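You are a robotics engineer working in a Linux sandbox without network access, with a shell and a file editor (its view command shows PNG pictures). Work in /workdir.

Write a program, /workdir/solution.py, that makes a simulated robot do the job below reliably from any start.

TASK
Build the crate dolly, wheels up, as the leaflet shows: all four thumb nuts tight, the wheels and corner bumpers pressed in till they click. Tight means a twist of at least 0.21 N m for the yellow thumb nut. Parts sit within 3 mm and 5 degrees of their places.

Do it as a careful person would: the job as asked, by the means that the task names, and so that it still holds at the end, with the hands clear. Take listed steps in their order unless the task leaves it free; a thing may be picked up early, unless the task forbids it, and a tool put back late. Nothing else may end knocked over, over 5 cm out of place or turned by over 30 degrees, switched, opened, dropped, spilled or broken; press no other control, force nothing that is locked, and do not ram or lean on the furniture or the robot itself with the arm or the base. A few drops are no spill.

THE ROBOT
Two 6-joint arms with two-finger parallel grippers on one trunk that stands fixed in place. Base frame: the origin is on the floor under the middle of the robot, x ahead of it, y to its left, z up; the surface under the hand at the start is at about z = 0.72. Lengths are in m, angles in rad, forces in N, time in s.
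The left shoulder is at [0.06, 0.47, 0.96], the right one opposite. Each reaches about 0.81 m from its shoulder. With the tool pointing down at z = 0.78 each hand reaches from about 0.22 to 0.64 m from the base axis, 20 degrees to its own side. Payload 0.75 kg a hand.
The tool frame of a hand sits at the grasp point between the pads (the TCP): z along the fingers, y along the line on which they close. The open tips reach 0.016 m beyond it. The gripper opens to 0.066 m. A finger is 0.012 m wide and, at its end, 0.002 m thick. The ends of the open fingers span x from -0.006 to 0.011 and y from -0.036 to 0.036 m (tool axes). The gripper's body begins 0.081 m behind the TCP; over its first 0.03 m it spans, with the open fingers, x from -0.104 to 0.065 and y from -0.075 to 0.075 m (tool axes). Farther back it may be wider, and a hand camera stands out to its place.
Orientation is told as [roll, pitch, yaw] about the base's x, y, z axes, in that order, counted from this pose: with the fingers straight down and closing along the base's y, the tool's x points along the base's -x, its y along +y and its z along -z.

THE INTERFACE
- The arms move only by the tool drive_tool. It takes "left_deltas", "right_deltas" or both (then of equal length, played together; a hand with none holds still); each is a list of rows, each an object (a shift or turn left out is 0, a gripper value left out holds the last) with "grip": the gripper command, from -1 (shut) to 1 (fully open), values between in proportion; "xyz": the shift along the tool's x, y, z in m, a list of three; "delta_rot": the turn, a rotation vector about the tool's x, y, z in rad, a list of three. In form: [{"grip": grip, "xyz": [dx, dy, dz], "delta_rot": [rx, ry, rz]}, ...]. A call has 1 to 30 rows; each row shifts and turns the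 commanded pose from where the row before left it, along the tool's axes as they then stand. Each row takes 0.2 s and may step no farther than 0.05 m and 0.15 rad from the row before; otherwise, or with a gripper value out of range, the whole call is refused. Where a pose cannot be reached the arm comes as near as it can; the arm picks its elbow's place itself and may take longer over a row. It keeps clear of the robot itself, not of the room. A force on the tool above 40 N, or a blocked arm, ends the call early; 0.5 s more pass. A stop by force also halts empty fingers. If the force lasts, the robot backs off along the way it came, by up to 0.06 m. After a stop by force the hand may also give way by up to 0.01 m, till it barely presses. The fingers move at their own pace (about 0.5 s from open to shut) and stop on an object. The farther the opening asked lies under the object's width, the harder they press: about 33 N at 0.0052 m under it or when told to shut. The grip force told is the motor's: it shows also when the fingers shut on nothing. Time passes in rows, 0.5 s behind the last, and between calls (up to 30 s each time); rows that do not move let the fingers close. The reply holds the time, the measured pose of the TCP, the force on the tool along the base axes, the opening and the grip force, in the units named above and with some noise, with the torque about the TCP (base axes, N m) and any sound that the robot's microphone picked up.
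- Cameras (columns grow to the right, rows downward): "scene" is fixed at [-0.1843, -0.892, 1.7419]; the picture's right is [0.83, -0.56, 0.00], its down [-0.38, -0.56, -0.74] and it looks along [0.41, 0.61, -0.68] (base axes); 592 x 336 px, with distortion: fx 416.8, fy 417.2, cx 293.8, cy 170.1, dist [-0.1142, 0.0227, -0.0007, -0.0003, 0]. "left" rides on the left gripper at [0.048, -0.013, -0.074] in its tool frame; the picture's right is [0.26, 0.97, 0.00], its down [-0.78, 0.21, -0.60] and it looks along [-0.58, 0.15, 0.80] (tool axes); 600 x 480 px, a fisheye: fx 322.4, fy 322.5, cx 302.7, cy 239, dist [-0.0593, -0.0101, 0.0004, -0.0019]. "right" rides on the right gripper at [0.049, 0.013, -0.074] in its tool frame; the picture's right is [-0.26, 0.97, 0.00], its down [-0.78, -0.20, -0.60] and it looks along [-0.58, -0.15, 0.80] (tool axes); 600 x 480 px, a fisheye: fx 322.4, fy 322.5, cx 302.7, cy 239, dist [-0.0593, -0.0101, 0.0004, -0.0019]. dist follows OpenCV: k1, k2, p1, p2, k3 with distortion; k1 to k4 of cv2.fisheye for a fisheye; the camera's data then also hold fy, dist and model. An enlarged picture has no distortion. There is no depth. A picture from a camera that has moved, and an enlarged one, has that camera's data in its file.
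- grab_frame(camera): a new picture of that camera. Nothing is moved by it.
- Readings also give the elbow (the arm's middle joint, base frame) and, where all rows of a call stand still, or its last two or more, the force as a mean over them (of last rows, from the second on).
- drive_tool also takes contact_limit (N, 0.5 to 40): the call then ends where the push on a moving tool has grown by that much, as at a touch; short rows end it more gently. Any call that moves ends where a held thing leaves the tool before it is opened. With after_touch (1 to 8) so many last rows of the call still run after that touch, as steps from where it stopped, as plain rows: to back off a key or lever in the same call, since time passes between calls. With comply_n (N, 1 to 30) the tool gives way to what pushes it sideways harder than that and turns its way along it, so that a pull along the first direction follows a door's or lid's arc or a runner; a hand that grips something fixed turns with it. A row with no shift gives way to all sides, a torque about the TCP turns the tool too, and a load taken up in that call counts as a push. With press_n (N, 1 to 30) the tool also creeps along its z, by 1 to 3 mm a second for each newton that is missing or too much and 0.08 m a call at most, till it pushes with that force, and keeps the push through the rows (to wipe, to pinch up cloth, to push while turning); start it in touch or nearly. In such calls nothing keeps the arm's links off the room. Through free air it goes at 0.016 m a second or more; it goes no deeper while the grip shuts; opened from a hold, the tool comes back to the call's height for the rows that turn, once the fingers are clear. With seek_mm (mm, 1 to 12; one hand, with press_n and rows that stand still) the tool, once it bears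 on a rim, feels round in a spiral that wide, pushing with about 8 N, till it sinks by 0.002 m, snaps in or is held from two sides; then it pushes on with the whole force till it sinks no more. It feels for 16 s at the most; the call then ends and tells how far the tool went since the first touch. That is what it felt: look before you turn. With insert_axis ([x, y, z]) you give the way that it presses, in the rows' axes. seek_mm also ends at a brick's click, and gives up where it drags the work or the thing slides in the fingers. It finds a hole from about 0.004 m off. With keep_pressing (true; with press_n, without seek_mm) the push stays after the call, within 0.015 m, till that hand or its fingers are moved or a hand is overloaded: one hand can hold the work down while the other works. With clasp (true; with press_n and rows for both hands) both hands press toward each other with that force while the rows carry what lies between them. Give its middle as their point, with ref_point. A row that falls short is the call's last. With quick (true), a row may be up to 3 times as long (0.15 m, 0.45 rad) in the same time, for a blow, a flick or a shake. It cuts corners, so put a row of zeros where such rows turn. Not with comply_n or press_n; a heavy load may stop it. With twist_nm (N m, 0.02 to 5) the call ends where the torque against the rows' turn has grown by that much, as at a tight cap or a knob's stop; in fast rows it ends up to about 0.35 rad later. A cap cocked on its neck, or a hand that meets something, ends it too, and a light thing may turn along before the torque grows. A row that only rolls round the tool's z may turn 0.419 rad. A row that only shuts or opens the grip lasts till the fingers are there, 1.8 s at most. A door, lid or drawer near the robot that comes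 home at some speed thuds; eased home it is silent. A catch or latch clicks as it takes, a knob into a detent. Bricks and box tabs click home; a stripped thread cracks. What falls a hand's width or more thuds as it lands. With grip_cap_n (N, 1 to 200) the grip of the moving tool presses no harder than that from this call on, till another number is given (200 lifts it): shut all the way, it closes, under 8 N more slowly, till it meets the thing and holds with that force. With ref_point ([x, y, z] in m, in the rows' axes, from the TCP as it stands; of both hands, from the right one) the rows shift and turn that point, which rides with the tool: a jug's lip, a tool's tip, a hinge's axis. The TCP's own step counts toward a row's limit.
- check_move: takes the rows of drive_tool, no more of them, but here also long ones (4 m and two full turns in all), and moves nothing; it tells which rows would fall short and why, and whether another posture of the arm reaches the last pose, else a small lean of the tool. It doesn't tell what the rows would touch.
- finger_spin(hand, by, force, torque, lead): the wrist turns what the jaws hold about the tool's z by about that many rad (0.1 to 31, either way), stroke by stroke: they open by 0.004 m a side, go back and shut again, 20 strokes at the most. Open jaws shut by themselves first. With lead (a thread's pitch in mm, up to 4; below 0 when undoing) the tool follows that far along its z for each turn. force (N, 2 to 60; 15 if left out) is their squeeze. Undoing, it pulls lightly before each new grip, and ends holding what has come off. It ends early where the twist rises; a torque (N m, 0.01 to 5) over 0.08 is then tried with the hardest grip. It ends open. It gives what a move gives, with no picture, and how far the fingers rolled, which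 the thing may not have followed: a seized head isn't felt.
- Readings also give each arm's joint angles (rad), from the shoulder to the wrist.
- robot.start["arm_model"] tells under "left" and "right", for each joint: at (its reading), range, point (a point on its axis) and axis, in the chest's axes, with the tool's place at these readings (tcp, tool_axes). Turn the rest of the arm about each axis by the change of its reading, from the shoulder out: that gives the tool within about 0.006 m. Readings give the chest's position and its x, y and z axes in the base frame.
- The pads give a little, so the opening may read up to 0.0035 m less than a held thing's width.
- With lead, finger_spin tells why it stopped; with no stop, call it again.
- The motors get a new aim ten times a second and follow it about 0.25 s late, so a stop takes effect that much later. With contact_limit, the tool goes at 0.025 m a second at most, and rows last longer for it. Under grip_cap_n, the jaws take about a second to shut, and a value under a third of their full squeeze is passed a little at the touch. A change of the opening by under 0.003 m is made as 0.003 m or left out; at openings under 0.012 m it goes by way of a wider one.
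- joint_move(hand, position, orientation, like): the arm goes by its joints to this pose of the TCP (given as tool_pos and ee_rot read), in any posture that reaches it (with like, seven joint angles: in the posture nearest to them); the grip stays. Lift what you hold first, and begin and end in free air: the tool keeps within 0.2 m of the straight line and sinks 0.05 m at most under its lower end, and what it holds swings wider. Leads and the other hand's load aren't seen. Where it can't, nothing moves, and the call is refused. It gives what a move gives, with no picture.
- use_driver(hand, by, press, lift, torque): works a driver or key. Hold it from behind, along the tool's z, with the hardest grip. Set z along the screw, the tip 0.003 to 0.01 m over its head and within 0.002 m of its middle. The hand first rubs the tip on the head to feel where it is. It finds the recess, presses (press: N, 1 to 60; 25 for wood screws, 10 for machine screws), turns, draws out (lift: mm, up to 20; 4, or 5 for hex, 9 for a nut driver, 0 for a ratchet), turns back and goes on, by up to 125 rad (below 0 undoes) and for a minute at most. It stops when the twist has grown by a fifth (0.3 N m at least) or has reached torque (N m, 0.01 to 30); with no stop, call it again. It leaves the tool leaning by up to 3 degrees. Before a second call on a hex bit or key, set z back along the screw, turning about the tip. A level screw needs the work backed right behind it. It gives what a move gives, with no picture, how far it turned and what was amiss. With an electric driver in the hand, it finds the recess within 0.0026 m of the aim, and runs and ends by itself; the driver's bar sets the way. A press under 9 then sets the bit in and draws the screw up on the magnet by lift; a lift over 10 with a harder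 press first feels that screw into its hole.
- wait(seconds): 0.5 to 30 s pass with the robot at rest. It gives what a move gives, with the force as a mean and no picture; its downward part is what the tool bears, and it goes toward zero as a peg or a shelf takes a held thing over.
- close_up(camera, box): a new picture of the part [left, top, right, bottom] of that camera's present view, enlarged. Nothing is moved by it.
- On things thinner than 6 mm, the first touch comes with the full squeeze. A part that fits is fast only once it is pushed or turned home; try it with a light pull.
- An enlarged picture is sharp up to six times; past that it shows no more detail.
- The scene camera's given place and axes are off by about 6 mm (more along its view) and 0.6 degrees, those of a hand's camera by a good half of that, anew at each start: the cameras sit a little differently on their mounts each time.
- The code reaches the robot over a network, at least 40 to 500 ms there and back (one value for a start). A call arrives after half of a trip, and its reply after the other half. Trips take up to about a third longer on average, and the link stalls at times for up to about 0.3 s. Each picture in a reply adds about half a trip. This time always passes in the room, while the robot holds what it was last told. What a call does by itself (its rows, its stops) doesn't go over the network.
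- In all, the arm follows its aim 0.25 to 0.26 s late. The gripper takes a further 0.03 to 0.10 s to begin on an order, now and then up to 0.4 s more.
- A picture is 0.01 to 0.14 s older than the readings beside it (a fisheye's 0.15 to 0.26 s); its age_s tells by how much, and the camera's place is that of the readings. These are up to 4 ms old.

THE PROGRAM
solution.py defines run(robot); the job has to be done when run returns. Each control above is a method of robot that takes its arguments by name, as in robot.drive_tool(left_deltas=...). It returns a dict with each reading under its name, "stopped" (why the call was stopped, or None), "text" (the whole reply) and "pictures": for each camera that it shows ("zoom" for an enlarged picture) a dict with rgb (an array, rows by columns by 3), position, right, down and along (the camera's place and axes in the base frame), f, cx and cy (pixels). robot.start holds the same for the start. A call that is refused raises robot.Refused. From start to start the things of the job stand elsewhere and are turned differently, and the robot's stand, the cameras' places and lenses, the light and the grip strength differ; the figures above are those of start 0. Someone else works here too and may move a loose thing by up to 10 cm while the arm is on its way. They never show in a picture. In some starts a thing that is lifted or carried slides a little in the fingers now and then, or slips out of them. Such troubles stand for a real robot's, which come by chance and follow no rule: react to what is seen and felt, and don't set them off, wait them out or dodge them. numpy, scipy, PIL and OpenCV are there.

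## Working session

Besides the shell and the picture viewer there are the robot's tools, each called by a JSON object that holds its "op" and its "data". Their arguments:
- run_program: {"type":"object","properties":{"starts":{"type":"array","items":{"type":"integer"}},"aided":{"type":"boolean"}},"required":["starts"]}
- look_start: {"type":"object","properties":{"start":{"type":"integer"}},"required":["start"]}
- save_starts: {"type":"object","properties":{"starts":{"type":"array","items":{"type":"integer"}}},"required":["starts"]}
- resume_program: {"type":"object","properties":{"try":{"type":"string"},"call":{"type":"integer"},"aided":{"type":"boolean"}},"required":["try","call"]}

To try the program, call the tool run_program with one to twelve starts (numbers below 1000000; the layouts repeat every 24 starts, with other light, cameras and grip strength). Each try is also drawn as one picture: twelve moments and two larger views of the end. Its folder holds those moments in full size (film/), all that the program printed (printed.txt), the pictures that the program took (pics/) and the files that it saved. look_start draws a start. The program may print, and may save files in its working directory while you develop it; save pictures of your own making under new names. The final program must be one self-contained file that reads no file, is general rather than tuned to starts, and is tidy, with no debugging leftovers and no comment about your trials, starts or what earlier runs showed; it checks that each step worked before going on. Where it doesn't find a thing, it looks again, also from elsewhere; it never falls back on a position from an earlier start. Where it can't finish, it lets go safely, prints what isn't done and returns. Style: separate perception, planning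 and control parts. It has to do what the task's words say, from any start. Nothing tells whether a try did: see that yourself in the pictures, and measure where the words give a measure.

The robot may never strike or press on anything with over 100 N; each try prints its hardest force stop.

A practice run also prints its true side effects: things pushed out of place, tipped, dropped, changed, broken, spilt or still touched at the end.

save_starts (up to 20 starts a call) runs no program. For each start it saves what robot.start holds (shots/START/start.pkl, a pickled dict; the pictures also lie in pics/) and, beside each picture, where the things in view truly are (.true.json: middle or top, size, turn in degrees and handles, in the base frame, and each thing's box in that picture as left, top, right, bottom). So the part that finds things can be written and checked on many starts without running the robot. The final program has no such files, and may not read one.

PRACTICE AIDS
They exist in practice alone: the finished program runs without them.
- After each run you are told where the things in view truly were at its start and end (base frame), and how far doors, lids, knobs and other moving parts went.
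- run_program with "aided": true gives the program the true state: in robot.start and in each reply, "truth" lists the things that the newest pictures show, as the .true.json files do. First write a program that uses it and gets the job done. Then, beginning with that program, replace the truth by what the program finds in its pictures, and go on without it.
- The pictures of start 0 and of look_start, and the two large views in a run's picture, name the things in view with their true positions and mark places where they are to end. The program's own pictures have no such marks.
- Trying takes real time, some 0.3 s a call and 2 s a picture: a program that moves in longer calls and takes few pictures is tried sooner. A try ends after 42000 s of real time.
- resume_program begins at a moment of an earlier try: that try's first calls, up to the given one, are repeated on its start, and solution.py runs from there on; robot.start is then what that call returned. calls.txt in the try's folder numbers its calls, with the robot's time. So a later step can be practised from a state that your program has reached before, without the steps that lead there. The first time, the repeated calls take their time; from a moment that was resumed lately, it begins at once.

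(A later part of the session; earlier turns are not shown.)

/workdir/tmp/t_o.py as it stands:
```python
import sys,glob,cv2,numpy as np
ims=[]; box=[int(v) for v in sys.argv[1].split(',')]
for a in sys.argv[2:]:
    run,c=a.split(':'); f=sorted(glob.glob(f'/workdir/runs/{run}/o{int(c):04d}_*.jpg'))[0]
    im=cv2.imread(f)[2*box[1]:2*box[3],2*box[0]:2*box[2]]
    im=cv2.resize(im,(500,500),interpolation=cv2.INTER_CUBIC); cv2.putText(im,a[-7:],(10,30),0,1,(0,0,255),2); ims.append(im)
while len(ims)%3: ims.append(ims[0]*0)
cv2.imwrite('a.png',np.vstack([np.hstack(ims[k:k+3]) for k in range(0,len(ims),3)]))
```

```bash
cd /workdir; cat src/p1b_kit.py
```

```text
from p0_base import *
from p1_shape import *
from p2_kin import *
# ======================================================================
# The kit and the hand: shapes and sizes
# ======================================================================

TABLE_TOP = 0.720
MAT_THICKNESS, DECK_THICKNESS, SLAB = 6 * MM, 16 * MM, 10 * MM
MAT_TOP = TABLE_TOP + MAT_THICKNESS
ROW, STUD, PIN = 66 * MM, 72 * MM, 135 * MM
PEG_X, PEG_Y = 112 * MM, 187 * MM
DECK_HALF = np.array([125, 200]) * MM
STUD_HEIGHT, PEG_HEIGHT = 26 * MM, 12.8 * MM
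BRACE_HALF = np.array([19.9, 155]) * MM
BRACE_THICKNESS, PLATE_THICKNESS = 8 * MM, 3 * MM
WHEEL_RADIUS, AXLE_REACH, AXLE_HEIGHT = 25 * MM, 19 * MM, 33.5 * MM
NUT_HEIGHT, BUMPER_HEIGHT = 16 * MM, 21 * MM
TIP = 15.7 * MM
TIP_MIDDLE = 5 * MM
PADS = np.array([TIP_MIDDLE, 0, 9 * MM])
FULL_WIDTH = 66 * MM
TRUNK_FRONT, TRUNK_TOP = 0.177, 0.842
CORNERS = [(sx, sy) for sx in (1, -1) for sy in (1, -1)]
Z_TO_X = np.array([[0.0, 0, 1], [1, 0, 0], [0, 1, 0]])


def millimetres(values):
    return np.array(values, float) * MM


def deck_shape():
    """Origin in the middle of the face that carries the studs; y along the rows."""
    shape = Shape("blue", step=1.5 * MM)
    shape.loft([rounded_rectangle(*(DECK_HALF - inset), 16 * MM - inset, z)
                for inset, z in ((0, -SLAB), (0, -0.8 * MM), (0.8 * MM, 0))], ())
    on_corner = (np.abs(shape.edges[:, :2]) > DECK_HALF - 16 * MM).all(1)
    shape.edges = shape.edges[on_corner | (shape.edges[:, 2] > -0.99 * SLAB)]
    for half in DECK_HALF - 16 * MM * np.eye(2):
        lips = Shape("blue", step=1.5 * MM)
        lips.box(np.r_[-half, -DECK_THICKNESS], np.r_[half, -SLAB])
        shape.edges = np.vstack([shape.edges, lips.edges[lips.edges[:, 2] < -1.01 * SLAB]])
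        shape.solids += lips.solids
    shape.colour, shape.weight = None, 0.12
    for x in (-28, 0, 28):
        shape.box(millimetres((x - 0.6, -180, 0)), millimetres((x + 0.6, 180, 4)))
    shape.step, shape.weight = 0.7 * MM, 2.0
    for sx, sy in CORNERS:
        for x, y, radius, height, chamfer in ((ROW, STUD, 3.8 * MM, STUD_HEIGHT, 0.7 * MM),
                                              (ROW, PIN, 3.75 * MM, 12.4 * MM, 1.05 * MM),
                                              (PEG_X, PEG_Y, 5.7 * MM, PEG_HEIGHT, 1.2 * MM)):
            shape.lathe([(radius, 0), (radius, height - chamfer), (radius - chamfer, height)],
                        (2,), pose((sx * x, sy * y, 0)))
    return shape


def fixtures_shape():
    """The blocks for the braces and the chocks for the wheels, from the middle of the mat's top."""
    shape = Shape("dark", weight=0.5)
    for middle, half, height in FIXTURES:
        shape.box(np.r_[middle - half, 0], np.r_[middle + half, height])
    return shape


def mat_shape():
    shape = fixtures_shape()
    shape.step, shape.weight = 2 * MM, 0.6
    shape.box(np.r_[-MAT_HALF, -MAT_THICKNESS], np.r_[MAT_HALF, 0])
    return shape


def brace_shape():
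    """Origin in the middle of the underside; y along it."""
    shape = Shape()
    shape.box(np.r_[-BRACE_HALF, 0], np.r_[BRACE_HALF, BRACE_THICKNESS])
    shape.edges[:, 17] += 1.5 * (np.abs(shape.edges[:, 1]) > 154.9 * MM)
    shape.colour, shape.weight = "dark", 3.0
    for y in (-PIN, -STUD, STUD, PIN):
        shape.mark(4.2 * MM, pose((0, y, BRACE_THICKNESS)))
    return shape


def fork_shape():
    """Origin under the hole between the cheeks; the tail points along -y."""
    shape = Shape()
    for y in (0, STUD - PIN):
        shape.mark(4.7 * MM, pose((0, y, PLATE_THICKNESS)))
    shape.colour = "brass"
    shape.box(millimetres((-16.3, -76.8, 0)), millimetres((16.3, 19.6, 3)))
    half = millimetres([(19.6, 3), (13.2, 30.5), (11.8, 42), (6.2, 42), (4.2, 39.5), (4.2, 30.5)])
    for x in millimetres((-16.3, 13.5)):
        shape.prism([*half, *(half[::-1] * (-1, 1))], 0, 2.8 * MM, pose((x, 0, 0), Z_TO_X), solid=False)
        for piece in (half[1:], half[1:] * (-1, 1), [*half[:2], *(half[:2] * (-1, 1))]):
            shape.solids.append(Solid([(x + t, y, z) for y, z in piece for t in (0, 2.8 * MM)]))
    return shape


def nut_shape():
    """Origin in the middle of the underside."""
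    shape = Shape("yellow")
    shape.lathe(millimetres([(14.7, 6), (14.7, 15.4), (14.2, 16)]), (0,))
    shape.colour = None
    shape.mark(4.4 * MM, pose((0, 0, NUT_HEIGHT)))
    shape.mark(4.4 * MM, pose(axes=DOWN))
    shape.weight = 0.5
    shape.lathe(millimetres([(8, 0), (8, 6)]), (0,))
    return shape


def wheel_shape():
    """Origin in the middle; z along the axle."""
    shape = Shape("dark")
    shoulder = [(21.9, 10.1), (23.45, 9.7), (24.6, 8.55), (25, 7)]
    shape.lathe(millimetres([(r, -z) for r, z in shoulder] + shoulder[::-1]), ())
    shape.colour, shape.weight = None, 0.4
    shape.lathe(millimetres([(8, -12.1), (8, 12.1)]), (0, 1))
    shape.weight = 1.0
    shape.lathe(millimetres([(3, -19), (3.9, -18.1), (3.9, 18.1), (3, 19)]), (0, 3))
    shape.colour = "red"
    shape.mark(18 * MM, pose((0, 0, 10.1 * MM)))
    shape.mark(18 * MM, pose((0, 0, -10.1 * MM), DOWN))
    return shape


def bumper_shape():
    """Origin in the middle of the underside."""
    shape = Shape("dark")
    shape.lathe(BUMPER_PROFILE, ())
    shape.weight = 0.5
    shape.mark(6.5 * MM, pose(axes=DOWN))
    return shape


def squeezed_bumper_shape():
    """A bumper as the jaws squash it, along its y."""
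    shape = Shape("dark")
    shape.loft([circle(r, z) * (1.011, 0.906, 1) for r, z in BUMPER_PROFILE], ())
    return shape


def trunk_shape():
    """The beam between the shoulders, in the base frame."""
    shape = Shape(step=0.1)
    shape.box((0, -0.6, TRUNK_TOP - 0.04), (TRUNK_FRONT, 0.6, TRUNK_TOP))
    return shape


def finger_shape(side):
    """In the tool's axes, with the jaws shut."""
    def section(back, front, inner, outer, z):
        ring = millimetres([(back, inner, z), (front, inner, z), (front, outer, z), (back, outer, z)])
        return ring if side > 0 else (ring * (1, -1, 1))[::-1]

    shape = Shape()
    knuckle = section(-18, 20.2, 4.8, 23.3, -35)
    shape.loft([knuckle, section(0.2, 10, -0.1, 1.8, 15.7)], ())
    shape.edges = shape.edges[shape.edges[:, 2] > -34.9 * MM]
    shape.solids.append(Solid([knuckle, section(-29, 24, 7, 34, -64)]))
    shape.solids.append(Solid([section(15, 22, 4.5, 27, -38), section(15, 29, 6, 34, -48),
                               section(15, 29, 7, 34, -64)]))
    return shape


def sparse(points, spacing):
    return points[np.unique(np.round(points / spacing), axis=0, return_index=True)[1]]


BUMPER_PROFILE = millimetres([(15, 0), (18, 3), (18, 18), (15, 21)])
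MAT_HALF = np.array([172, 420]) * MM
DECK_HOME = pose((40 * MM, 0, DECK_THICKNESS))
BLOCK_X, BLOCK_HALF, BLOCK_HEIGHT = -135 * MM, millimetres((23, 4.8)), 10 * MM
BLOCK_YS, BRACE_HOME = millimetres((-270, -70, 70, 270)), 172 * MM
CHOCKS = millimetres([(x, y) for x in (15, 105) for y in (-328, 328)])
FIXTURES = ([(np.array([BLOCK_X, y]), BLOCK_HALF, BLOCK_HEIGHT) for y in BLOCK_YS]
            + [(middle + (x, 0), millimetres((2.9, 11.8)), 4 * MM)
               for middle in CHOCKS for x in millimetres((-16.5, 16.5))])
SHAPES = {"deck": deck_shape(), "mat": mat_shape(), "fixtures": fixtures_shape(), "brace": brace_shape(),
          "fork": fork_shape(), "nut": nut_shape(), "wheel": wheel_shape(), "bumper": bumper_shape()}
MIDDLES = {kind: (shape.edges[:, :3].min(0) + shape.edges[:, :3].max(0)) / 2 for kind, shape in SHAPES.items()}
PART_POINTS = {kind: sparse(shape.edges[:, :3], 5 * MM) for kind, shape in SHAPES.items()}
CORES = {"brace": millimetres([(0, y, 4) for y in range(-140, 141, 20)]),
         "fork": millimetres([(0, y, 1.5) for y in range(-65, 11, 15)] + [(x, 0, 17) for x in (-15, 15)]),
         "nut": millimetres([(0, 0, 11), *circle(9, 11, 6)]),
         "wheel": millimetres([(0, 0, 0), *circle(17, 0, 8)]),
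         "bumper": millimetres([(0, 0, 10), *circle(11, 10, 6)])}
HELD_SHAPES = dict(SHAPES, bumper=squeezed_bumper_shape())
TRUNK = Body(trunk_shape(), np.eye(4), 9 * MM)
FINGERS = {side: finger_shape(side) for side in (1, -1)}


def finger_bodies(tool, width, margin):
    return [Body(FINGERS[side], tool @ pose((0, side * width / 2, 0)), margin) for side in (1, -1)]
```

```bash
cd /workdir/tmp; python3 t_o.py 200,130,440,370 023_start72:1021 023_start72:1030 023_start72:1032 023_start72:1042 023_start72:1045 023_start72:1053 023_start72:1084 023_start72:1090 023_start72:1092; cat ../src/devtail.py
```

```text
# development logging
import pickle, sys, time, types
np.set_printoptions(precision=1, suppress=True, linewidth=220)
LOG = {}


def note(*a):
    print(LOG["robot"]._n, *['%.2f' % x if isinstance(x, (float, np.floating)) else x for x in a], file=LOG["f"], flush=True)


def show(view, tag, bodies, others=()):
    LOG["k"] = LOG.get("k", 0) + 1
    image = cv2.resize(view.rgb[:, :, ::-1], None, fx=2, fy=2)
    for x, y in Outline(view, bodies, others).pixels:
        cv2.circle(image, (int(2 * x + 1), int(2 * y + 1)), 1, (0, 255, 0), -1)
    cv2.imwrite('o%04d_%s%d.jpg' % (LOG["robot"]._n, tag, LOG["k"] % 10), image, [cv2.IMWRITE_JPEG_QUALITY, 70])


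def checkpoint(job):
    robot, job.rig.robot = job.rig.robot, None
    with open('s%04d.pkl' % robot._n, 'wb') as f:
        pickle.dump(job, f)
    job.rig.robot = robot
    note('CHECKPOINT t=%.0f cpu=%.0f' % (robot._time, time.process_time()))
    if job.troubles >= 12 or time.time() - robot._t > 6800:
        job.troubles = job.MOST_TROUBLES
        raise SystemExit


class Logged:
    def __init__(s, robot):
        s._r, s.start, s.Refused, s._f = robot, robot.start, robot.Refused, open('log.pkl', 'wb')
        s._n, s._time, s._t = 0, 0, time.time()
        s._dump('start', {}, robot.start)

    def _dump(s, name, kw, r):
        r = dict(r)
        r['pictures'] = {c: {a: b for a, b in p.items() if a != 'rgb'} for c, p in r.get('pictures', {}).items()}
        pickle.dump((s._n, name, kw, r, time.time() - s._t), s._f)
        s._f.flush()

    def __getattr__(s, name):
        def call(**kw):
            if time.time() - s._t > 7500:
                raise SystemExit('wall time')
            r = getattr(s._r, name)(**kw)
            s._n, s._time = s._n + 1, r.get('time', s._time)
            s._dump(name, kw, r)
            return r
        return call


def run(robot):
    module = sys.modules['p10_job'] = types.ModuleType('p10_job')
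    for name, thing in list(globals().items()):
        if isinstance(thing, type) and thing.__module__ == Job.__module__ and thing is not Job:
            thing.__module__ = 'p10_job'
            setattr(module, name, thing)
    Job.__module__, module.Job = 'p10_job', Job
    LOG.update(f=open('x.txt', 'w'), robot=Logged(robot))
    try:
        run_job(LOG["robot"])
    except SystemExit:
        print('stopped early')
```

View /workdir/tmp/a.png

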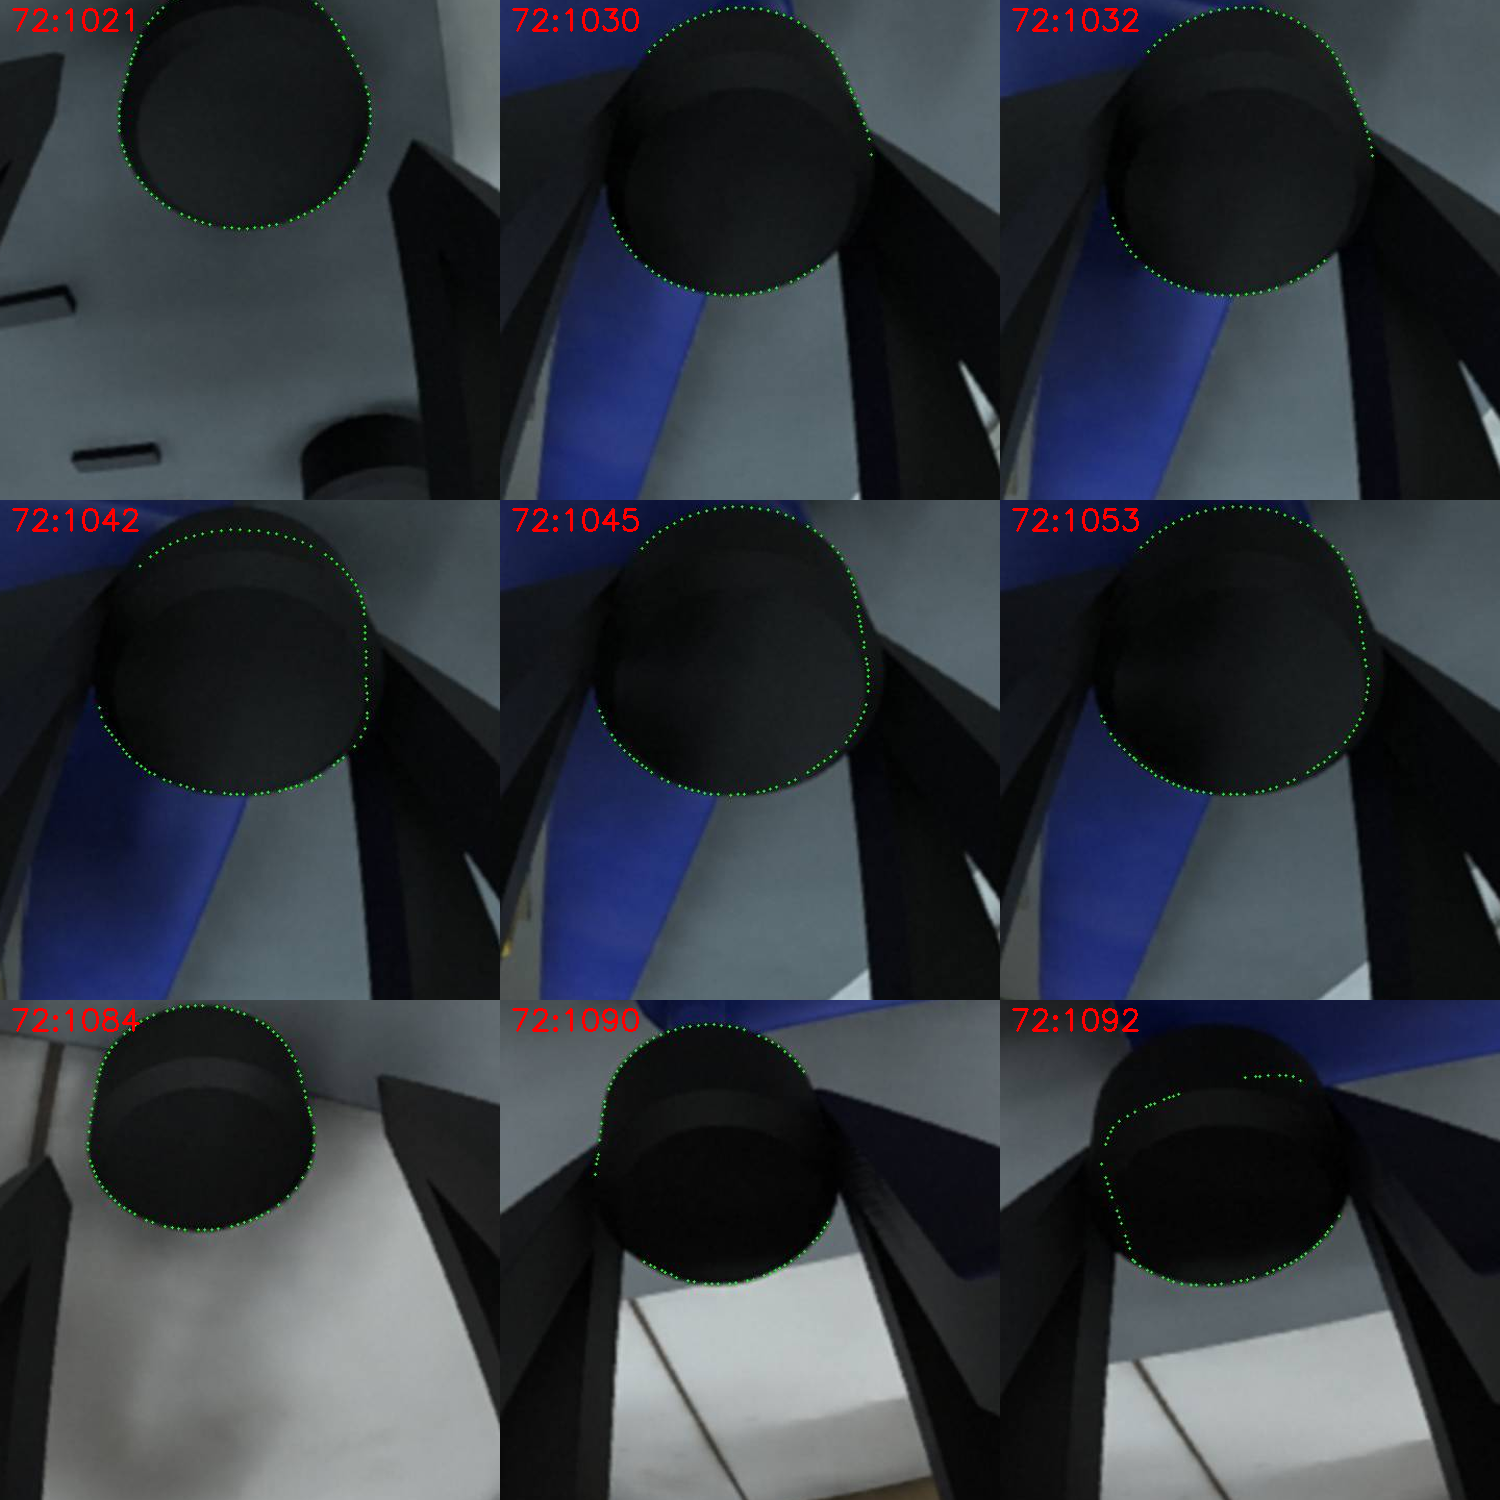

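```bash
cd /workdir; cat src/p9_work.py
```

```text
from p6_sight import *
from p8_plan import *
from contextlib import contextmanager, suppress
# ======================================================================
# Control: the skills
# ======================================================================

class Mover:
    """Takes the hands through free air, one at a time while the other waits at its side."""

    def __init__(self, rig, world):
        self.rig, self.world = rig, world

    def parking(self, hand):
        return tool_pose(0, 0, (0.3, math.copysign(0.5, hand.chain.shoulder[1]), 0.94))

    def park(self, hand):
        if not hand.parked:
            self.go(hand, self.parking(hand))
            hand.parked = True

    def go(self, hand, goal):
        relief, hand.parked = Relief(self.world), False
        tools = route(hand, hand.tool, goal, relief)
        if not tools:
            legs = route(hand, hand.tool, self.parking(hand), relief), route(hand, self.parking(hand), goal, relief)
            if not all(legs):
                raise Trouble("there is no free way for the hand")
            tools = legs[0] + legs[1]
        hand.trim *= 0.5
        hand.follow(tools, still=2)
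        if np.linalg.norm(hand.miss(goal)[:3]) > 14 * MM:
            note("LARGE MISS", hand.miss(goal) * 1000)  #D
            hand.restart()
        note("go", hand.side, len(tools), goal[:3, 3] * 1000, "lean %.0f" % (angle_between(goal[:3, 2], -EZ) / DEG), "q", hand.q * 10, "miss", hand.miss(goal) * 1000)  #D

    def travel(self, hand, goal):
        self.park(hand.other)
        self.go(hand, goal)

    def hover(self, hand, goal):
        """Travel to a pose from which the hand is to go down."""
        goal = within_reach(hand.chain, goal)
        self.travel(hand, goal)
        hand.settle(goal, within=3.5 * MM, turn_within=0.04, tries=3)

    def rise(self, hand, height):
        hand.move(within_reach(hand.chain, shifted(hand.tool, height * EZ)), step=0.008, free=False)


class Skill:
    PEG_WIDTH, PEG_OPENING = 11.4 * MM, 30 * MM

    def __init__(self, rig, world, sight, mover):
        self.rig, self.world, self.sight, self.mover = rig, world, sight, mover

    def touched_deck(self, hard=False):
        """The deck lies loose: it may have slid a little, or rocked on the blocks."""
        self.rig.belief.loosen("deck", spreads(2, 0.4, 0.008, 0.012) if hard else spreads(0.7, 0.1, 0.002, 0.004))

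    def verify(self, view, seat, rise):
        """The pose on the deck of the seat's part, which must show there at about this height."""
        frame, support = self.sight.refit(view, seat.part, spreads(1, 2, 0.015, 0.015),
                                          self.world.deck @ shifted(seat.local, rise * EZ))
        local = inverse(self.world.deck) @ frame
        note("  verify", seat.kind, seat.name, np.array(seat.misfit(local)) * 1000)  #D
        if support < Sight.GONE or not seat.holds(local):
            self.world.lose(seat.part)
            raise Trouble(f"the {seat} is not on its seat")
        return local

    def reach_peg(self, hand, pitch):
        """Bring the open jaws round the near peg on the hand's side."""
        def goal(rise):
            return self.world.deck @ shifted(peg_hold(hand, pitch), rise * EZ)

        hand.grip(self.PEG_OPENING)
        self.mover.go(hand, within_reach(hand.chain, goal(HOVER)))
        self.sight.look_at_deck(hand)
        hand.move(goal(16 * MM), step=0.008)
        self.sight.look_at_deck(hand)
        hand.settle(goal(14 * MM), within=1.2 * MM, tries=3)
        hand.move(goal(0), step=0.004)
        hand.settle(goal(0), within=1 * MM, tries=2)

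    def holds_peg(self, hand):
        return abs(hand.width - self.PEG_WIDTH) < 3 * MM


class Carrying(Skill):
    """Picks a part up and puts it on a seat or down at a spot."""

    ENTRIES = {"brace": STUD_HEIGHT, "fork": STUD_HEIGHT - BRACE_THICKNESS, "wheel": 34 * MM, "bumper": PEG_HEIGHT,
               "nut": STUD_HEIGHT - BRACE_THICKNESS - PLATE_THICKNESS}
    TRIES = {"brace": (8, 0.7), "fork": (8, 0.6), "nut": (12, 0.4), "wheel": (4, 0.7), "bumper": (4, 0.7)}
    TAIL_HOLE = np.array([0, STUD - PIN, 0])
    LAG = 3.5 * MM

    def run(self, step):
        self.pick(step.hand, step.part, step.grip, step.turn)
        if step.seat:
            self.insert(step.hand, step.seat)
        else:
            self.put_down(step.hand, step.spot)

    def pick(self, hand, part, grip, turn):
        def goal(rise=0.0):
            return shifted(self.world.frame(part) @ PICK_TURNS[part.kind][turn] @ grip.tool, rise * EZ)

        def find(within):
            if not self.sight.locate(self.sight.look(hand), part, within):
                self.world.forget(part)
                raise Trouble(f"the {part.kind} is no longer there")
            if pose_costs(hand, part.kind, goal()[None], grip.fingers, relief, slack=4 * MM)[0] == np.inf:
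                raise Trouble(f"the {part.kind} lies otherwise than it seemed")

        relief, skewed = Relief(self.world, [part]), turn >= len(SYMMETRIES[part.kind])
        hand.grip(grip.opening + 8 * MM * skewed)
        self.mover.hover(hand, goal(HOVER))
        find(4)
        hand.move(goal(16 * MM), step=0.01)
        find(1.5)
        hand.settle(goal(12 * MM), within=1.2 * MM, weights=(1, 1, 0.4), tries=3)
        hand.move(goal(), step=0.004)
        hand.settle(goal(), within=1 * MM, tries=2)
        note("  at grip", hand.miss(goal()) * 1000)  #D
        hand.grip(0)
        note("  gripped", hand.width * 1000, hand.squeeze)  #D
        if not -(7.5 if part.kind == "bumper" else 4) * MM < hand.width - grip.width < (6 if skewed else 1.5) * MM:
            self.let_go(hand, grip.opening)
            part.score, part.tumbled = 0.8 * part.score, True
            raise Trouble(f"the fingers did not close on the {part.kind}")
        self.world.put(part, (hand.tool if skewed else goal()) @ inverse(grip.tool), hand.side)
        part.local[:3, 3] -= EY * carry(part.local, MIDDLES[part.kind] * (0, 0, 1))[1]
        hand.load, hand.held_width, part.width = part, min(hand.width, grip.width), grip.width
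        self.mover.rise(hand, 30 * MM)

    def let_go(self, hand, opening):
        height = 52 * MM if hand.load and hand.load.kind == "wheel" else 35 * MM
        hand.release(opening)
        hand.load = None
        self.mover.rise(hand, height)

    def turned_for(self, hand, carrier, local):
        """Of the poses of the load that look the same as this one, that which suits the hand best."""
        part = hand.load
        costs = grip_costs(hand, part.kind, self.world.carrier_frame(carrier) @ local, Relief(self.world),
                           [Grip(inverse(part.local), part.width)], slack=4 * MM)[0]
        if costs.min() == np.inf:
            raise Trouble(f"the {part.kind} cannot be put there as it is held")
        return local @ SYMMETRIES[part.kind][costs.argmin()]

    def check_hold(self, hand, goal, within):
        """Look at the load and the deck, and make sure that the load can go on as it is now held."""
        part, held = hand.load, hand.load.local
        view = self.sight.look_at_deck(hand)
        hand.check_load()
        if not self.sight.locate_load(view, within):
            raise Trouble(f"the {part.kind} does not show in the hand")
        if np.linalg.norm(twist_between(held, part.local)[3:]) > 0.15:
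            note("  SWUNG", twist_between(held, part.local) * 1000)  #D
            self.mover.rise(hand, 18 * MM)
        fingers = finger_points(hand.width)
        if pose_costs(hand, part.kind, goal(0)[None], fingers, Relief(self.world), slack=5 * MM)[0] == np.inf:
            raise Trouble(f"the {part.kind} has slid too far in the hand")

    def approach(self, hand, carrier, local):
        """Bring the load over its place; gives the tool's pose for any height over that."""
        local = self.turned_for(hand, carrier, local)

        def goal(rise):
            return self.world.carrier_frame(carrier) @ shifted(local, rise * EZ) @ inverse(hand.load.local)

        self.mover.hover(hand, goal(HOVER))
        return goal

    def insert(self, hand, seat):
        """Try round the seat in a growing spiral, and against the drift that the misses show.

        A fork is aimed a little short, as a tail that catches swings up between the pads and slides outwards.
        """
        def aimed(rise):
            return shifted(goal(rise), self.world.deck[:3, :3] @ (offset - drift))

        part, self.rig.clicked = hand.load, False
        entry, rest = self.ENTRIES[seat.kind], UNFASTENED[seat.kind] * (seat.kind == "nut")
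        tries, spacing = self.TRIES[seat.kind]
        drift = -0.4 * MM * seat.local[:3, 1] * (seat.kind == "fork")
        goal = self.approach(hand, "deck", seat.local)
        self.check_hold(hand, goal, 3)
        for attempt in range(tries):
            offset = spacing * MM * math.sqrt(attempt) * about_z(2.4 * attempt)[:, 0]
            hand.move(aimed(entry + 5 * MM), step=0.006, free=not attempt)
            self.check_hold(hand, goal, 1.5 if attempt else 0.8)
            if not self.line_up(hand, aimed, seat):
                continue
            if self.enter(hand, aimed, seat, rest):
                break
            note("  MISS", attempt, "offset", offset * 1000, "drift", drift * 1000, "landing", self.landing(part, seat) * 1000)  #D
            drift = np.clip(drift + 0.4 * (self.landing(part, seat) - offset) * (1, 1, 0), -1.5 * MM, 1.5 * MM)
        else:
            raise Trouble(f"the {seat} does not go on")
        self.world.seat(part, seat, rest)
        seat.done |= seat.kind in PRESS_OPENINGS and self.rig.heard_click()
        self.let_go(hand, part.width + 13 * MM)
        self.touched_deck(hard=seat.kind in PRESS_OPENINGS)
        self.verify(self.sight.look_at_deck(hand), seat, rest)

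    def on_deck(self, part):
        return inverse(self.world.deck) @ self.world.frame(part)

    def landing(self, part, seat):
        """On the deck: how far the hole that goes on first is from its place."""
        hole = self.TAIL_HOLE * (seat.kind == "fork")
        return carry(self.on_deck(part), hole) - carry(seat.local, hole)

    def line_up(self, hand, goal, seat):
        """Settle just over the seat; tells whether the load is near enough to go down."""
        tool = goal(self.ENTRIES[seat.kind] + 2.3 * MM)
        point = carry(hand.load.local, self.TAIL_HOLE * (seat.kind == "fork"))
        hand.settle(tool, within=0.6 * MM, turn_within=0.01, weights=(1, 1, 0.3), tries=6, point=point)
        note("  lined up", hand.miss(tool, point) * 1000)  #D
        return np.linalg.norm(hand.miss(tool, point)[:2]) < 2 * MM

    def enter(self, hand, goal, seat, rest):
        """Go down from just over the seat; tells whether the load has reached its rest."""
        height = self.ENTRIES[seat.kind]
        if seat.kind == "fork":
            if not self.hook_tail(hand, goal, seat):
                return False
            height -= 5 * MM
        self.lower(hand, goal, seat, height - 5.5 * MM, rest)
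        self.check_hold(hand, goal, 1.5)
        note("  down", np.array(seat.misfit(self.on_deck(hand.load))) * 1000, hand.force)  #D
        return seat.holds(self.on_deck(hand.load), slack=1.8)

    def hook_tail(self, hand, goal, seat):
        """Sway the hole in a fork's tail down over its stud; tells whether it went on."""
        frame, entry = self.world.deck @ seat.local, self.ENTRIES["fork"]
        depths = np.arange(-1, 7.1, 0.5)
        sways = np.interp(depths, (2, 3, 4.5, 6, 7), (0, 1.3, -1.3, 1.3, 0)) * MM / (PIN - STUD)
        hand.follow([twisted(goal(entry - depth * MM), np.r_[0, 0, 0, sway * frame[:3, 2]], frame[:3, 3])
                     for depth, sway in zip(depths, sways)], free=False)
        self.touched_deck()
        self.check_hold(hand, goal, 1.6)
        landing = self.landing(hand.load, seat)
        note("  hooked", landing * 1000, np.array(seat.misfit(self.on_deck(hand.load))) * 1000, hand.force)  #D
        return landing[2] < entry - 2.2 * MM and math.hypot(*landing[:2]) < 3 * MM

    def lower(self, hand, goal, seat, first, rest):
        """Go down in stages as far as the load follows; for a wheel or a bumper that does not, feel for the way in."""
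        def lag(rise):
            return self.on_deck(hand.load)[2, 3] - seat.local[2, 3] - rise

        last = rest - 3 * MM
        for rise in np.linspace(first, last, math.ceil((first - last) / (8 * MM)) + 1):
            if lag(rise) > 0:
                hand.move(goal(rise), step=0.002, free=False)
            note("  lower", rise * 1000, "lag", lag(rise) * 1000, hand.force)  #D
            if lag(max(rise, rest)) > self.LAG and seat.kind in PRESS_OPENINGS:
                hand.seek(-self.world.deck[:3, 2])
                note("  SEEK", lag(rise) * 1000, (self.on_deck(hand.load) - seat.local)[:2, 3] * 1000, hand.force)  #D
                self.touched_deck(hard=True)
                if lag(max(rise, rest)) < self.LAG:
                    dragged = self.landing(hand.load, seat) * (1, 1, 0)
                    self.rig.belief.frames["deck"] = self.world.deck @ pose(0.7 * dragged)
            if lag(max(rise, rest)) > self.LAG:
                break
        self.touched_deck()

    def put_down(self, hand, spot):
        part = hand.load
        goal = self.approach(hand, spot.carrier, spot.local)
        view = self.sight.look_at_deck(hand) if spot.carrier == "deck" else self.sight.look(hand)
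        hand.check_load()
        self.sight.locate_load(view, 3)
        if strain(hand.chain, goal(0), 5 * MM) == np.inf:
            raise Trouble(f"the {part.kind} has slid too far in the hand")
        hand.move(goal(10 * MM), step=0.008)
        hand.settle(goal(8 * MM), within=1.2 * MM, weights=(1, 1, 0.4), tries=3)
        hand.move(goal(-2 * MM), step=0.003, free=False)
        self.world.put(part, self.world.frame(part), spot.carrier)
        part.regrips += 1
        self.let_go(hand, part.width + 13 * MM)
        if not self.sight.locate(self.sight.look(hand), part, 3):
            self.world.lose(part)

    def abandon(self, hand):
        """Lower the load, turned as it is, at the lowest place nearby, and let go."""
        part, relief = hand.load, Relief(self.world)
        points = hand_points(hand)
        shifts = table_grid(0.02, (-0.1, -0.1), (0.11, 0.11)).reshape(-1, 3) * (1, 1, 0)
        tools = np.array([shifted(hand.tool, shift) for shift in shifts])
        tools[:, 2, 3] -= relief.gaps(tools, points, Relief.ROOMY)
        fitting = np.isfinite(strain(hand.chain, tools, 6 * MM)) & self.world.over_mat(tools[:, :3, 3], -0.03)
        tool = tools[np.argmin(tools[:, 2, 3] + 0.1 * np.linalg.norm(shifts, axis=1) + ~fitting)]
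        with suppress(Trouble):
            self.mover.travel(hand, within_reach(hand.chain, shifted(tool, 25 * MM * EZ)))
        with suppress(Trouble):
            hand.move(shifted(hand.tool, -relief.gaps(hand.tool, points, Relief.TIGHT) * EZ), step=0.005, free=False)
        self.world.lose(part)
        self.let_go(hand, part.width + 13 * MM)


class Nudging(Skill):
    """Tips a fallen fork over with the shut fingers."""

    def run(self, step):
        hand, part = step.hand, step.part
        hand.grip(FULL_WIDTH)
        self.mover.hover(hand, shifted(self.world.frame(part) @ step.start, HOVER * EZ))
        found = self.sight.locate(self.sight.look(hand), part, 4)
        start, end = self.world.frame(part) @ step.start, self.world.frame(part) @ step.end
        self.world.forget(part)
        if found:
            hand.grip(0)
            hand.move(shifted(start, 15 * MM * EZ), step=0.008)
            hand.settle(shifted(start, 12 * MM * EZ), within=1.5 * MM, tries=3)
            hand.move(start, step=0.004)
            hand.move(end, step=0.003, free=False)
            self.mover.rise(hand, 50 * MM)


class Screwing(Skill):
    """Runs a nut down with the wrist, stroke by stroke, till the wrist feels it grow tight."""

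    PITCH, OPENING, UNSURE = 1.25 * MM, 42 * MM, 2.2 * MM
    ROLL, LONG_STEP, SHORT_STEP = 2.7, 0.3, 0.08
    SEATED = 0.2
    TIGHT = {1: 0.48, 2: 0.41, 4: 0.36, 7: 0.31}

    def run(self, step):
        hand, seat = step.hand, step.seat
        hand.grip(self.OPENING)
        self.mover.hover(hand, self.tool(hand, seat, -self.ROLL, HOVER))
        with self.steadying(hand.other, step.peg_pitch):
            self.run_home(hand, seat)

    @contextmanager
    def steadying(self, helper, pitch):
        """Meanwhile the other hand keeps the deck from turning, if it can get at a peg."""
        self.steadied = False
        if pitch is not None:
            self.reach_peg(helper, pitch)
            helper.grip(0)
            self.steadied = self.holds_peg(helper)
            note("  steadied", helper.width * 1000, helper.force)  #D
            self.touched_deck()
        try:
            yield
        finally:
            if pitch is not None:
                note("  helper", helper.width * 1000, helper.force, helper.miss(self.world.deck @ peg_hold(helper, pitch)) * 1000)  #D
                helper.release(self.PEG_OPENING)
                self.mover.rise(helper, 35 * MM)
                self.touched_deck()

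    def run_home(self, hand, seat):
        self.measure(hand, seat)
        hand.move(self.tool(hand, seat, -self.ROLL, 14 * MM), step=0.01)
        height, stalls = self.measure(hand, seat), 0
        hand.settle(self.tool(hand, seat, -self.ROLL, 12 * MM), within=1.5 * MM, weights=(1, 1, 0.4), tries=3)
        hand.move(self.tool(hand, seat, -self.ROLL), step=0.004)
        while stalls < 3 and not self.stroke(hand, seat, height):
            hand.settle(self.tool(hand, seat, self.ROLL), within=2.5 * MM, turn_within=0.2, tries=2)
            hand.follow(self.turning(hand, seat, self.ROLL, -self.ROLL), quick=True)
            before, height = height, self.measure(hand, seat)
            stalls += before - height < 0.25 * self.PITCH
        self.mover.rise(hand, 35 * MM)
        seat.leeway += 0.5 * MM
        if stalls == 3 or self.measure(hand, seat) > 1.8 * MM + seat.leeway:
            seat.part.twists = []
            raise Trouble(f"the {seat} does not run home")
        seat.done = True

    def measure(self, hand, seat):
        """How far the nut still is above its seat."""
        local = self.verify(self.sight.look_at_deck(hand), seat, seat.misfit(seat.part.local)[1])
        seat.part.local = shifted(seat.local, max(0, seat.misfit(local)[1]) * EZ)
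        return seat.misfit(local)[1]

    def tool(self, hand, seat, roll, rise=0.0):
        """The tool round the nut, with the last joint at this angle."""
        frame = self.world.deck @ shifted(seat.part.local, rise * EZ)
        return frame @ spinning_pose((hand.chain.solve(frame @ spinning_pose(0))[5] - roll) / DEG)

    def turning(self, hand, seat, start, end, sink=0.0):
        shares = np.linspace(0, 1, math.ceil(abs(end - start) / 0.4) + 1)[1:]
        return [self.tool(hand, seat, start + share * (end - start), -sink * share) for share in shares]

    def stroke(self, hand, seat, height):
        """Grip the nut and turn it, at one go as far as it is sure to run free; tells whether it is tight."""
        roll = np.clip((height - self.UNSURE) / self.PITCH * 2 * math.pi - self.ROLL, -self.ROLL, self.ROLL)
        hand.settle(self.tool(hand, seat, -self.ROLL), within=0.9 * MM, turn_within=0.015, tries=3)
        hand.grip(0)
        note("  on nut", hand.width * 1000, hand.miss(self.tool(hand, seat, -self.ROLL)) * 1000)  #D
        try:
            if roll > -self.ROLL:
                hand.follow(self.turning(hand, seat, -self.ROLL, roll, 1 * MM), free=False, force=-2 * EZ, quick=True)
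                note("  free", roll, hand.miss(self.tool(hand, seat, roll)) * 1000, hand.force, -hand.torque[2] * -1)  #D
            return self.tighten(hand, seat, roll)
        finally:
            hand.release(self.OPENING)
            self.touched_deck(hard=roll < self.ROLL and not self.steadied)

    def tighten(self, hand, seat, roll):
        """Turn by feel to the end of the stroke, bearing down on a deck that is not held; tells whether it is tight."""
        twists, deck, turned = seat.part.twists, self.world.deck, 0.0
        step = self.SHORT_STEP
        while roll < self.ROLL:
            roll = min(roll + step, self.ROLL)
            weight = 4 if self.steadied else 10 + 8 * ramp(turned, 0.01, 0.05)
            hand.follow([self.tool(hand, seat, roll, -1 * MM)], free=False, force=-weight * EZ)
            twists.append(-hand.torque @ hand.tool[:3, 2])
            note("  turn %.2f lag %.0f twist %.2f" % (roll, (hand.goal - hand.q)[5] * 1000, twists[-1]), hand.force, hand.width * 1000, hand.miss(self.tool(hand, seat, roll))[:3] * 1000)  #D
            if twists[-1] > self.SEATED and not self.steadied:
                self.touched_deck()
                self.rig.belief.loosen_about("deck", self.world.frame(seat.part)[:3, 3], 0.3 * step)
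                self.sight.look_at_deck(hand)
                turned = -twist_between(deck, self.world.deck)[5]
                note("  turned", turned * 1000)  #D
            if self.is_tight(twists, turned):
                return True
            step = self.SHORT_STEP if max(twists[-2:]) > self.SEATED else self.LONG_STEP
        return False

    def is_tight(self, twists, turned):
        """By the hardest twists felt, or by the deck's going round with the nut."""
        return (any(np.greater(twists, twist).sum() >= count for count, twist in self.TIGHT.items())
                or turned > 0.06 and max(twists) > 0.39 - 0.7 * turned)


class Pressing(Skill):
    """Presses a wheel or a bumper home with the fingertips till it clicks."""

    FORCES = (10, 17, 23, 28, 32, 36)
    MOST_FORCE, MOST_PRESSES = 33, 3

    def run(self, step):
        hand, seat = step.hand, step.seat

        def goal(rise):
            return self.world.deck @ pose(seat.local[:3, 3] + rise * EZ) @ step.tool

        hand.grip(PRESS_OPENINGS[seat.kind])
        self.mover.hover(hand, goal(20 * MM))
        self.verify(self.sight.look_at_deck(hand), seat, 0.0)
        hand.settle(goal(5 * MM), within=1 * MM, weights=(1, 1, 0.4), tries=4)
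        clicked_before = self.rig.heard_click()
        hand.move(goal(0), step=0.003, free=False)
        for force in self.FORCES:
            hand.follow([goal(0)], free=False, force=-force * self.world.deck[:3, 2], point=(TIP_MIDDLE, 0, TIP))
            note("  press", force, hand.force, hand.torque, "miss", hand.miss(goal(0), (TIP_MIDDLE, 0, TIP)) * 1000, int(self.rig.clicked))  #D
            if self.rig.clicked or hand.force[2] > self.MOST_FORCE:
                break
        seat.done = self.rig.heard_click() or clicked_before
        hand.move(goal(0), step=0.01, free=False)
        self.touched_deck(hard=True)
        self.mover.rise(hand, 25 * MM)
        if not seat.done:
            seat.silent_presses += 1
            seat.done = seat.silent_presses >= self.MOST_PRESSES
            raise Trouble(f"the {seat} has not clicked")


class Shifting(Skill):
    """Moves the deck with both hands by its near pegs, with that edge raised over the blocks."""

    TILT = 0.11

    def run(self, step):
        world, hands = self.world, list(self.rig.hands.values())
        for hand in hands:
            self.mover.park(hand)
        for hand in hands:
            self.reach_peg(hand, step.pitch)
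        self.rig.drive({hand: [] for hand in hands}, 0, 0)
        note("  pegs", [hand.width * 1000 for hand in hands])  #D
        holds = {hand: inverse(world.deck) @ hand.tool for hand in hands}
        start = self.station(holds)
        try:
            if not all(map(self.holds_peg, hands)):
                raise Trouble("the fingers did not close on the pegs")
            self.lead(holds, lifted_deck(start, self.TILT), 0.004)
            self.lead(holds, lifted_deck(step.station, self.TILT), 0.006)
            self.lead(holds, lifted_deck(2 * np.array(step.station) - self.station(holds), self.TILT), 0.002)
        finally:
            self.set_down(holds)

    def station(self, holds):
        """Where the deck is on the mat, by the hands that hold it."""
        decks = [inverse(self.world.mat) @ hand.tool @ inverse(hold) for hand, hold in holds.items()]
        return np.mean(decks, axis=0)[:2, 3]

    def lead(self, holds, local, step):
        frames = line(self.world.deck, self.world.mat @ local, step, 0.012)
        self.rig.belief.frames["deck"] = frames[-1]
        self.rig.drive({hand: hand.aims([frame @ hold for frame in frames]) for hand, hold in holds.items()})
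        note("  lead", self.station(holds) * 1000, [(hand.miss(frames[-1] @ hold) * 1000, hand.force) for hand, hold in holds.items()])  #D

    def set_down(self, holds):
        station = self.station(holds)
        resting = resting_deck(station)
        self.lead(holds, twisted(resting, np.r_[0, 0, -1 * MM, 0, 0, 0]), 0.004)
        self.rig.drive({hand: [hand.relaxed()] for hand in holds}, 1, self.PEG_OPENING)
        self.rig.belief.place("deck", self.world.mat @ resting, spreads(3, 1, 0.012, 0.01))
        for hand in holds:
            self.mover.rise(hand, 50 * MM)
        for hand in holds:
            self.sight.look_at_deck(hand)
        note("  deck at", twist_between(resting, inverse(self.world.mat) @ self.world.deck) * 1000, "from", station * 1000)  #D
```

```bash
cd /workdir; cat src/p4b_world.py
```

```text
from p0_base import *
from p1b_kit import *
# ======================================================================
# The state of the job: parts, seats, and what carries them
# ======================================================================

KINDS = ("brace", "fork", "nut", "wheel", "bumper")
UNFASTENED = {"brace": 0.0, "fork": 0.0, "nut": 7.5 * MM, "wheel": 1 * MM, "bumper": 1 * MM}
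COUNTS = {"brace": 2, "fork": 4, "nut": 4, "wheel": 4, "bumper": 4}


class Part:
    """A part at a pose on the mat or the deck, or in a hand."""

    def __init__(self, kind, carrier, local, score=0.0):
        self.kind, self.carrier, self.local, self.score = kind, carrier, local, score
        self.seat, self.width, self.regrips = None, 0.0, 0
        self.twists, self.tumbled = [], False

    @property
    def held(self):
        return self.carrier not in ("mat", "deck")

    @property
    def shape(self):
        return (HELD_SHAPES if self.held else SHAPES)[self.kind]


class Seat:
    """A place on the deck for a part."""

    def __init__(self, kind, name, local):
        self.kind, self.name, self.local = kind, name, local
        self.part, self.done, self.leeway, self.silent_presses = None, False, 0.0, 0
        self.is_handle = kind == "bumper" and local[0, 3] < 0

    def __str__(self):
        return f"{self.name} {self.kind}"

    def misfit(self, local):
        """How far a part at this pose on the deck is from the seat: sideways, upwards, and in angle."""
        shift, axes = local[:3, 3] - self.local[:3, 3], self.local[:3, :3].T @ local[:3, :3]
        lean, yaw = angle_between(axes[:, 2], EZ), math.atan2(axes[1, 0], axes[0, 0])
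        lean = min(lean, math.pi - lean) if self.kind == "wheel" else lean
        yaw = {"brace": wrapped(yaw, math.pi), "fork": yaw}.get(self.kind, 0)
        return math.hypot(*shift[:2]), shift[2], math.hypot(lean, yaw)

    def holds(self, local, slack=1.0):
        """Whether a part at this pose is on the seat, if not yet fastened."""
        aside, rise, angle = self.misfit(local)
        return max(aside, -rise) < 3 * MM * slack and rise < UNFASTENED[self.kind] + 2.5 * MM and angle < 0.12 * slack


def make_seats():
    rows = {1: "far", -1: "near"}
    seats = [Seat("brace", rows[sx], pose((sx * ROW, 0, 0))) for sx in rows]
    for sx, sy in CORNERS:
        name = rows[sx] + (" left" if sy > 0 else " right")
        fork = Seat("fork", name, pose((sx * ROW, sy * PIN, BRACE_THICKNESS), about_z((1 - sy) * math.pi / 2)))
        seats += [fork,
                  Seat("nut", name, pose((sx * ROW, sy * STUD, BRACE_THICKNESS + PLATE_THICKNESS))),
                  Seat("wheel", name, fork.local @ pose((0, 0, AXLE_HEIGHT), Z_TO_X)),
                  Seat("bumper", name, pose((sx * PEG_X, sy * PEG_Y, 0)))]
    return seats


class World:
    def __init__(self, belief):
        self.belief = belief
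        self.parts = []
        self.seats = make_seats()
        self.last_seen, self.dropped = {}, set()
        self.deck_found = True

    @property
    def mat(self):
        return self.belief.frames["mat"]

    @property
    def deck(self):
        return self.belief.frames["deck"]

    def carrier_frame(self, carrier):
        if carrier in self.belief.frames:
            return self.belief.frames[carrier]
        return self.belief.true_tool(carrier, self.belief.angles[carrier])

    def frame(self, part):
        return self.carrier_frame(part.carrier) @ part.local

    def put(self, part, frame, carrier=None):
        part.carrier = carrier or ("deck" if self.over_deck(frame[:3, 3]) else "mat")
        part.local = inverse(self.carrier_frame(part.carrier)) @ frame

    def forget(self, part):
        self.unseat(part)
        self.parts.remove(part)
        self.last_seen[part.kind] = self.frame(part)[:3, 3]

    def lose(self, part):
        """Forget a part that may have fallen."""
        self.forget(part)
        self.dropped.add(part.kind)

    def seat(self, part, seat, rise=0.0):
        part.carrier, part.local = "deck", shifted(seat.local, rise * EZ)
        part.seat, seat.part, seat.done = seat, part, seat.kind in ("brace", "fork")
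        if not self.wants(part.kind):
            self.parts = [other for other in self.parts if other.seat or other.kind != part.kind]

    def wants(self, kind):
        return any(seat.kind == kind and not seat.part for seat in self.seats)

    def unseat(self, part):
        if part.seat:
            part.seat.part, part.seat.done, part.seat = None, False, None

    def missing(self, kind):
        return COUNTS[kind] - sum(part.kind == kind for part in self.parts)

    def loose(self, kind=None):
        return [part for part in self.parts if not (part.seat or part.held) and kind in (None, part.kind)]

    def stages(self):
        """The open seats in the leaflet's order; last come the near pegs, by which the deck is moved."""
        stages = [[seat for seat in self.seats if (seat.kind, seat.is_handle, seat.done) == (kind, last, False)]
                  for kind in KINDS for last in (False, True)]
        return [seats for seats in stages if seats]

    def over_deck(self, points):
        local = carry(inverse(self.deck), points)
        return (np.abs(local[..., :2]) < DECK_HALF).all(-1)

    def over_mat(self, points, margin=0.0):
        return (np.abs(carry(inverse(self.mat), points)[..., :2]) < MAT_HALF + margin).all(-1)

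    def ground(self, points):
        """The height of the table, the mat or the deck under these points."""
        flat = np.asarray(points)[..., :2]
        deck, mat = (top[2, 3] - (flat - top[:2, 3]) @ top[:2, 2] / top[2, 2] for top in (self.deck, self.mat))
        level = np.concatenate([flat, mat[..., None]], -1)
        return np.where(self.over_deck(level), deck, mat - MAT_THICKNESS * ~self.over_mat(level))

    def body(self, thing, margin=-0.3 * MM, weight=1.0):
        if thing in ("mat", "deck"):
            return Body(SHAPES[thing], self.belief.frames[thing], margin, weight)
        return Body(thing.shape, self.frame(thing), margin, weight)

    def bodies(self, margin=0.0, without=()):
        return [self.body(thing, margin) for thing in ("deck", *self.parts) if thing not in without]
```

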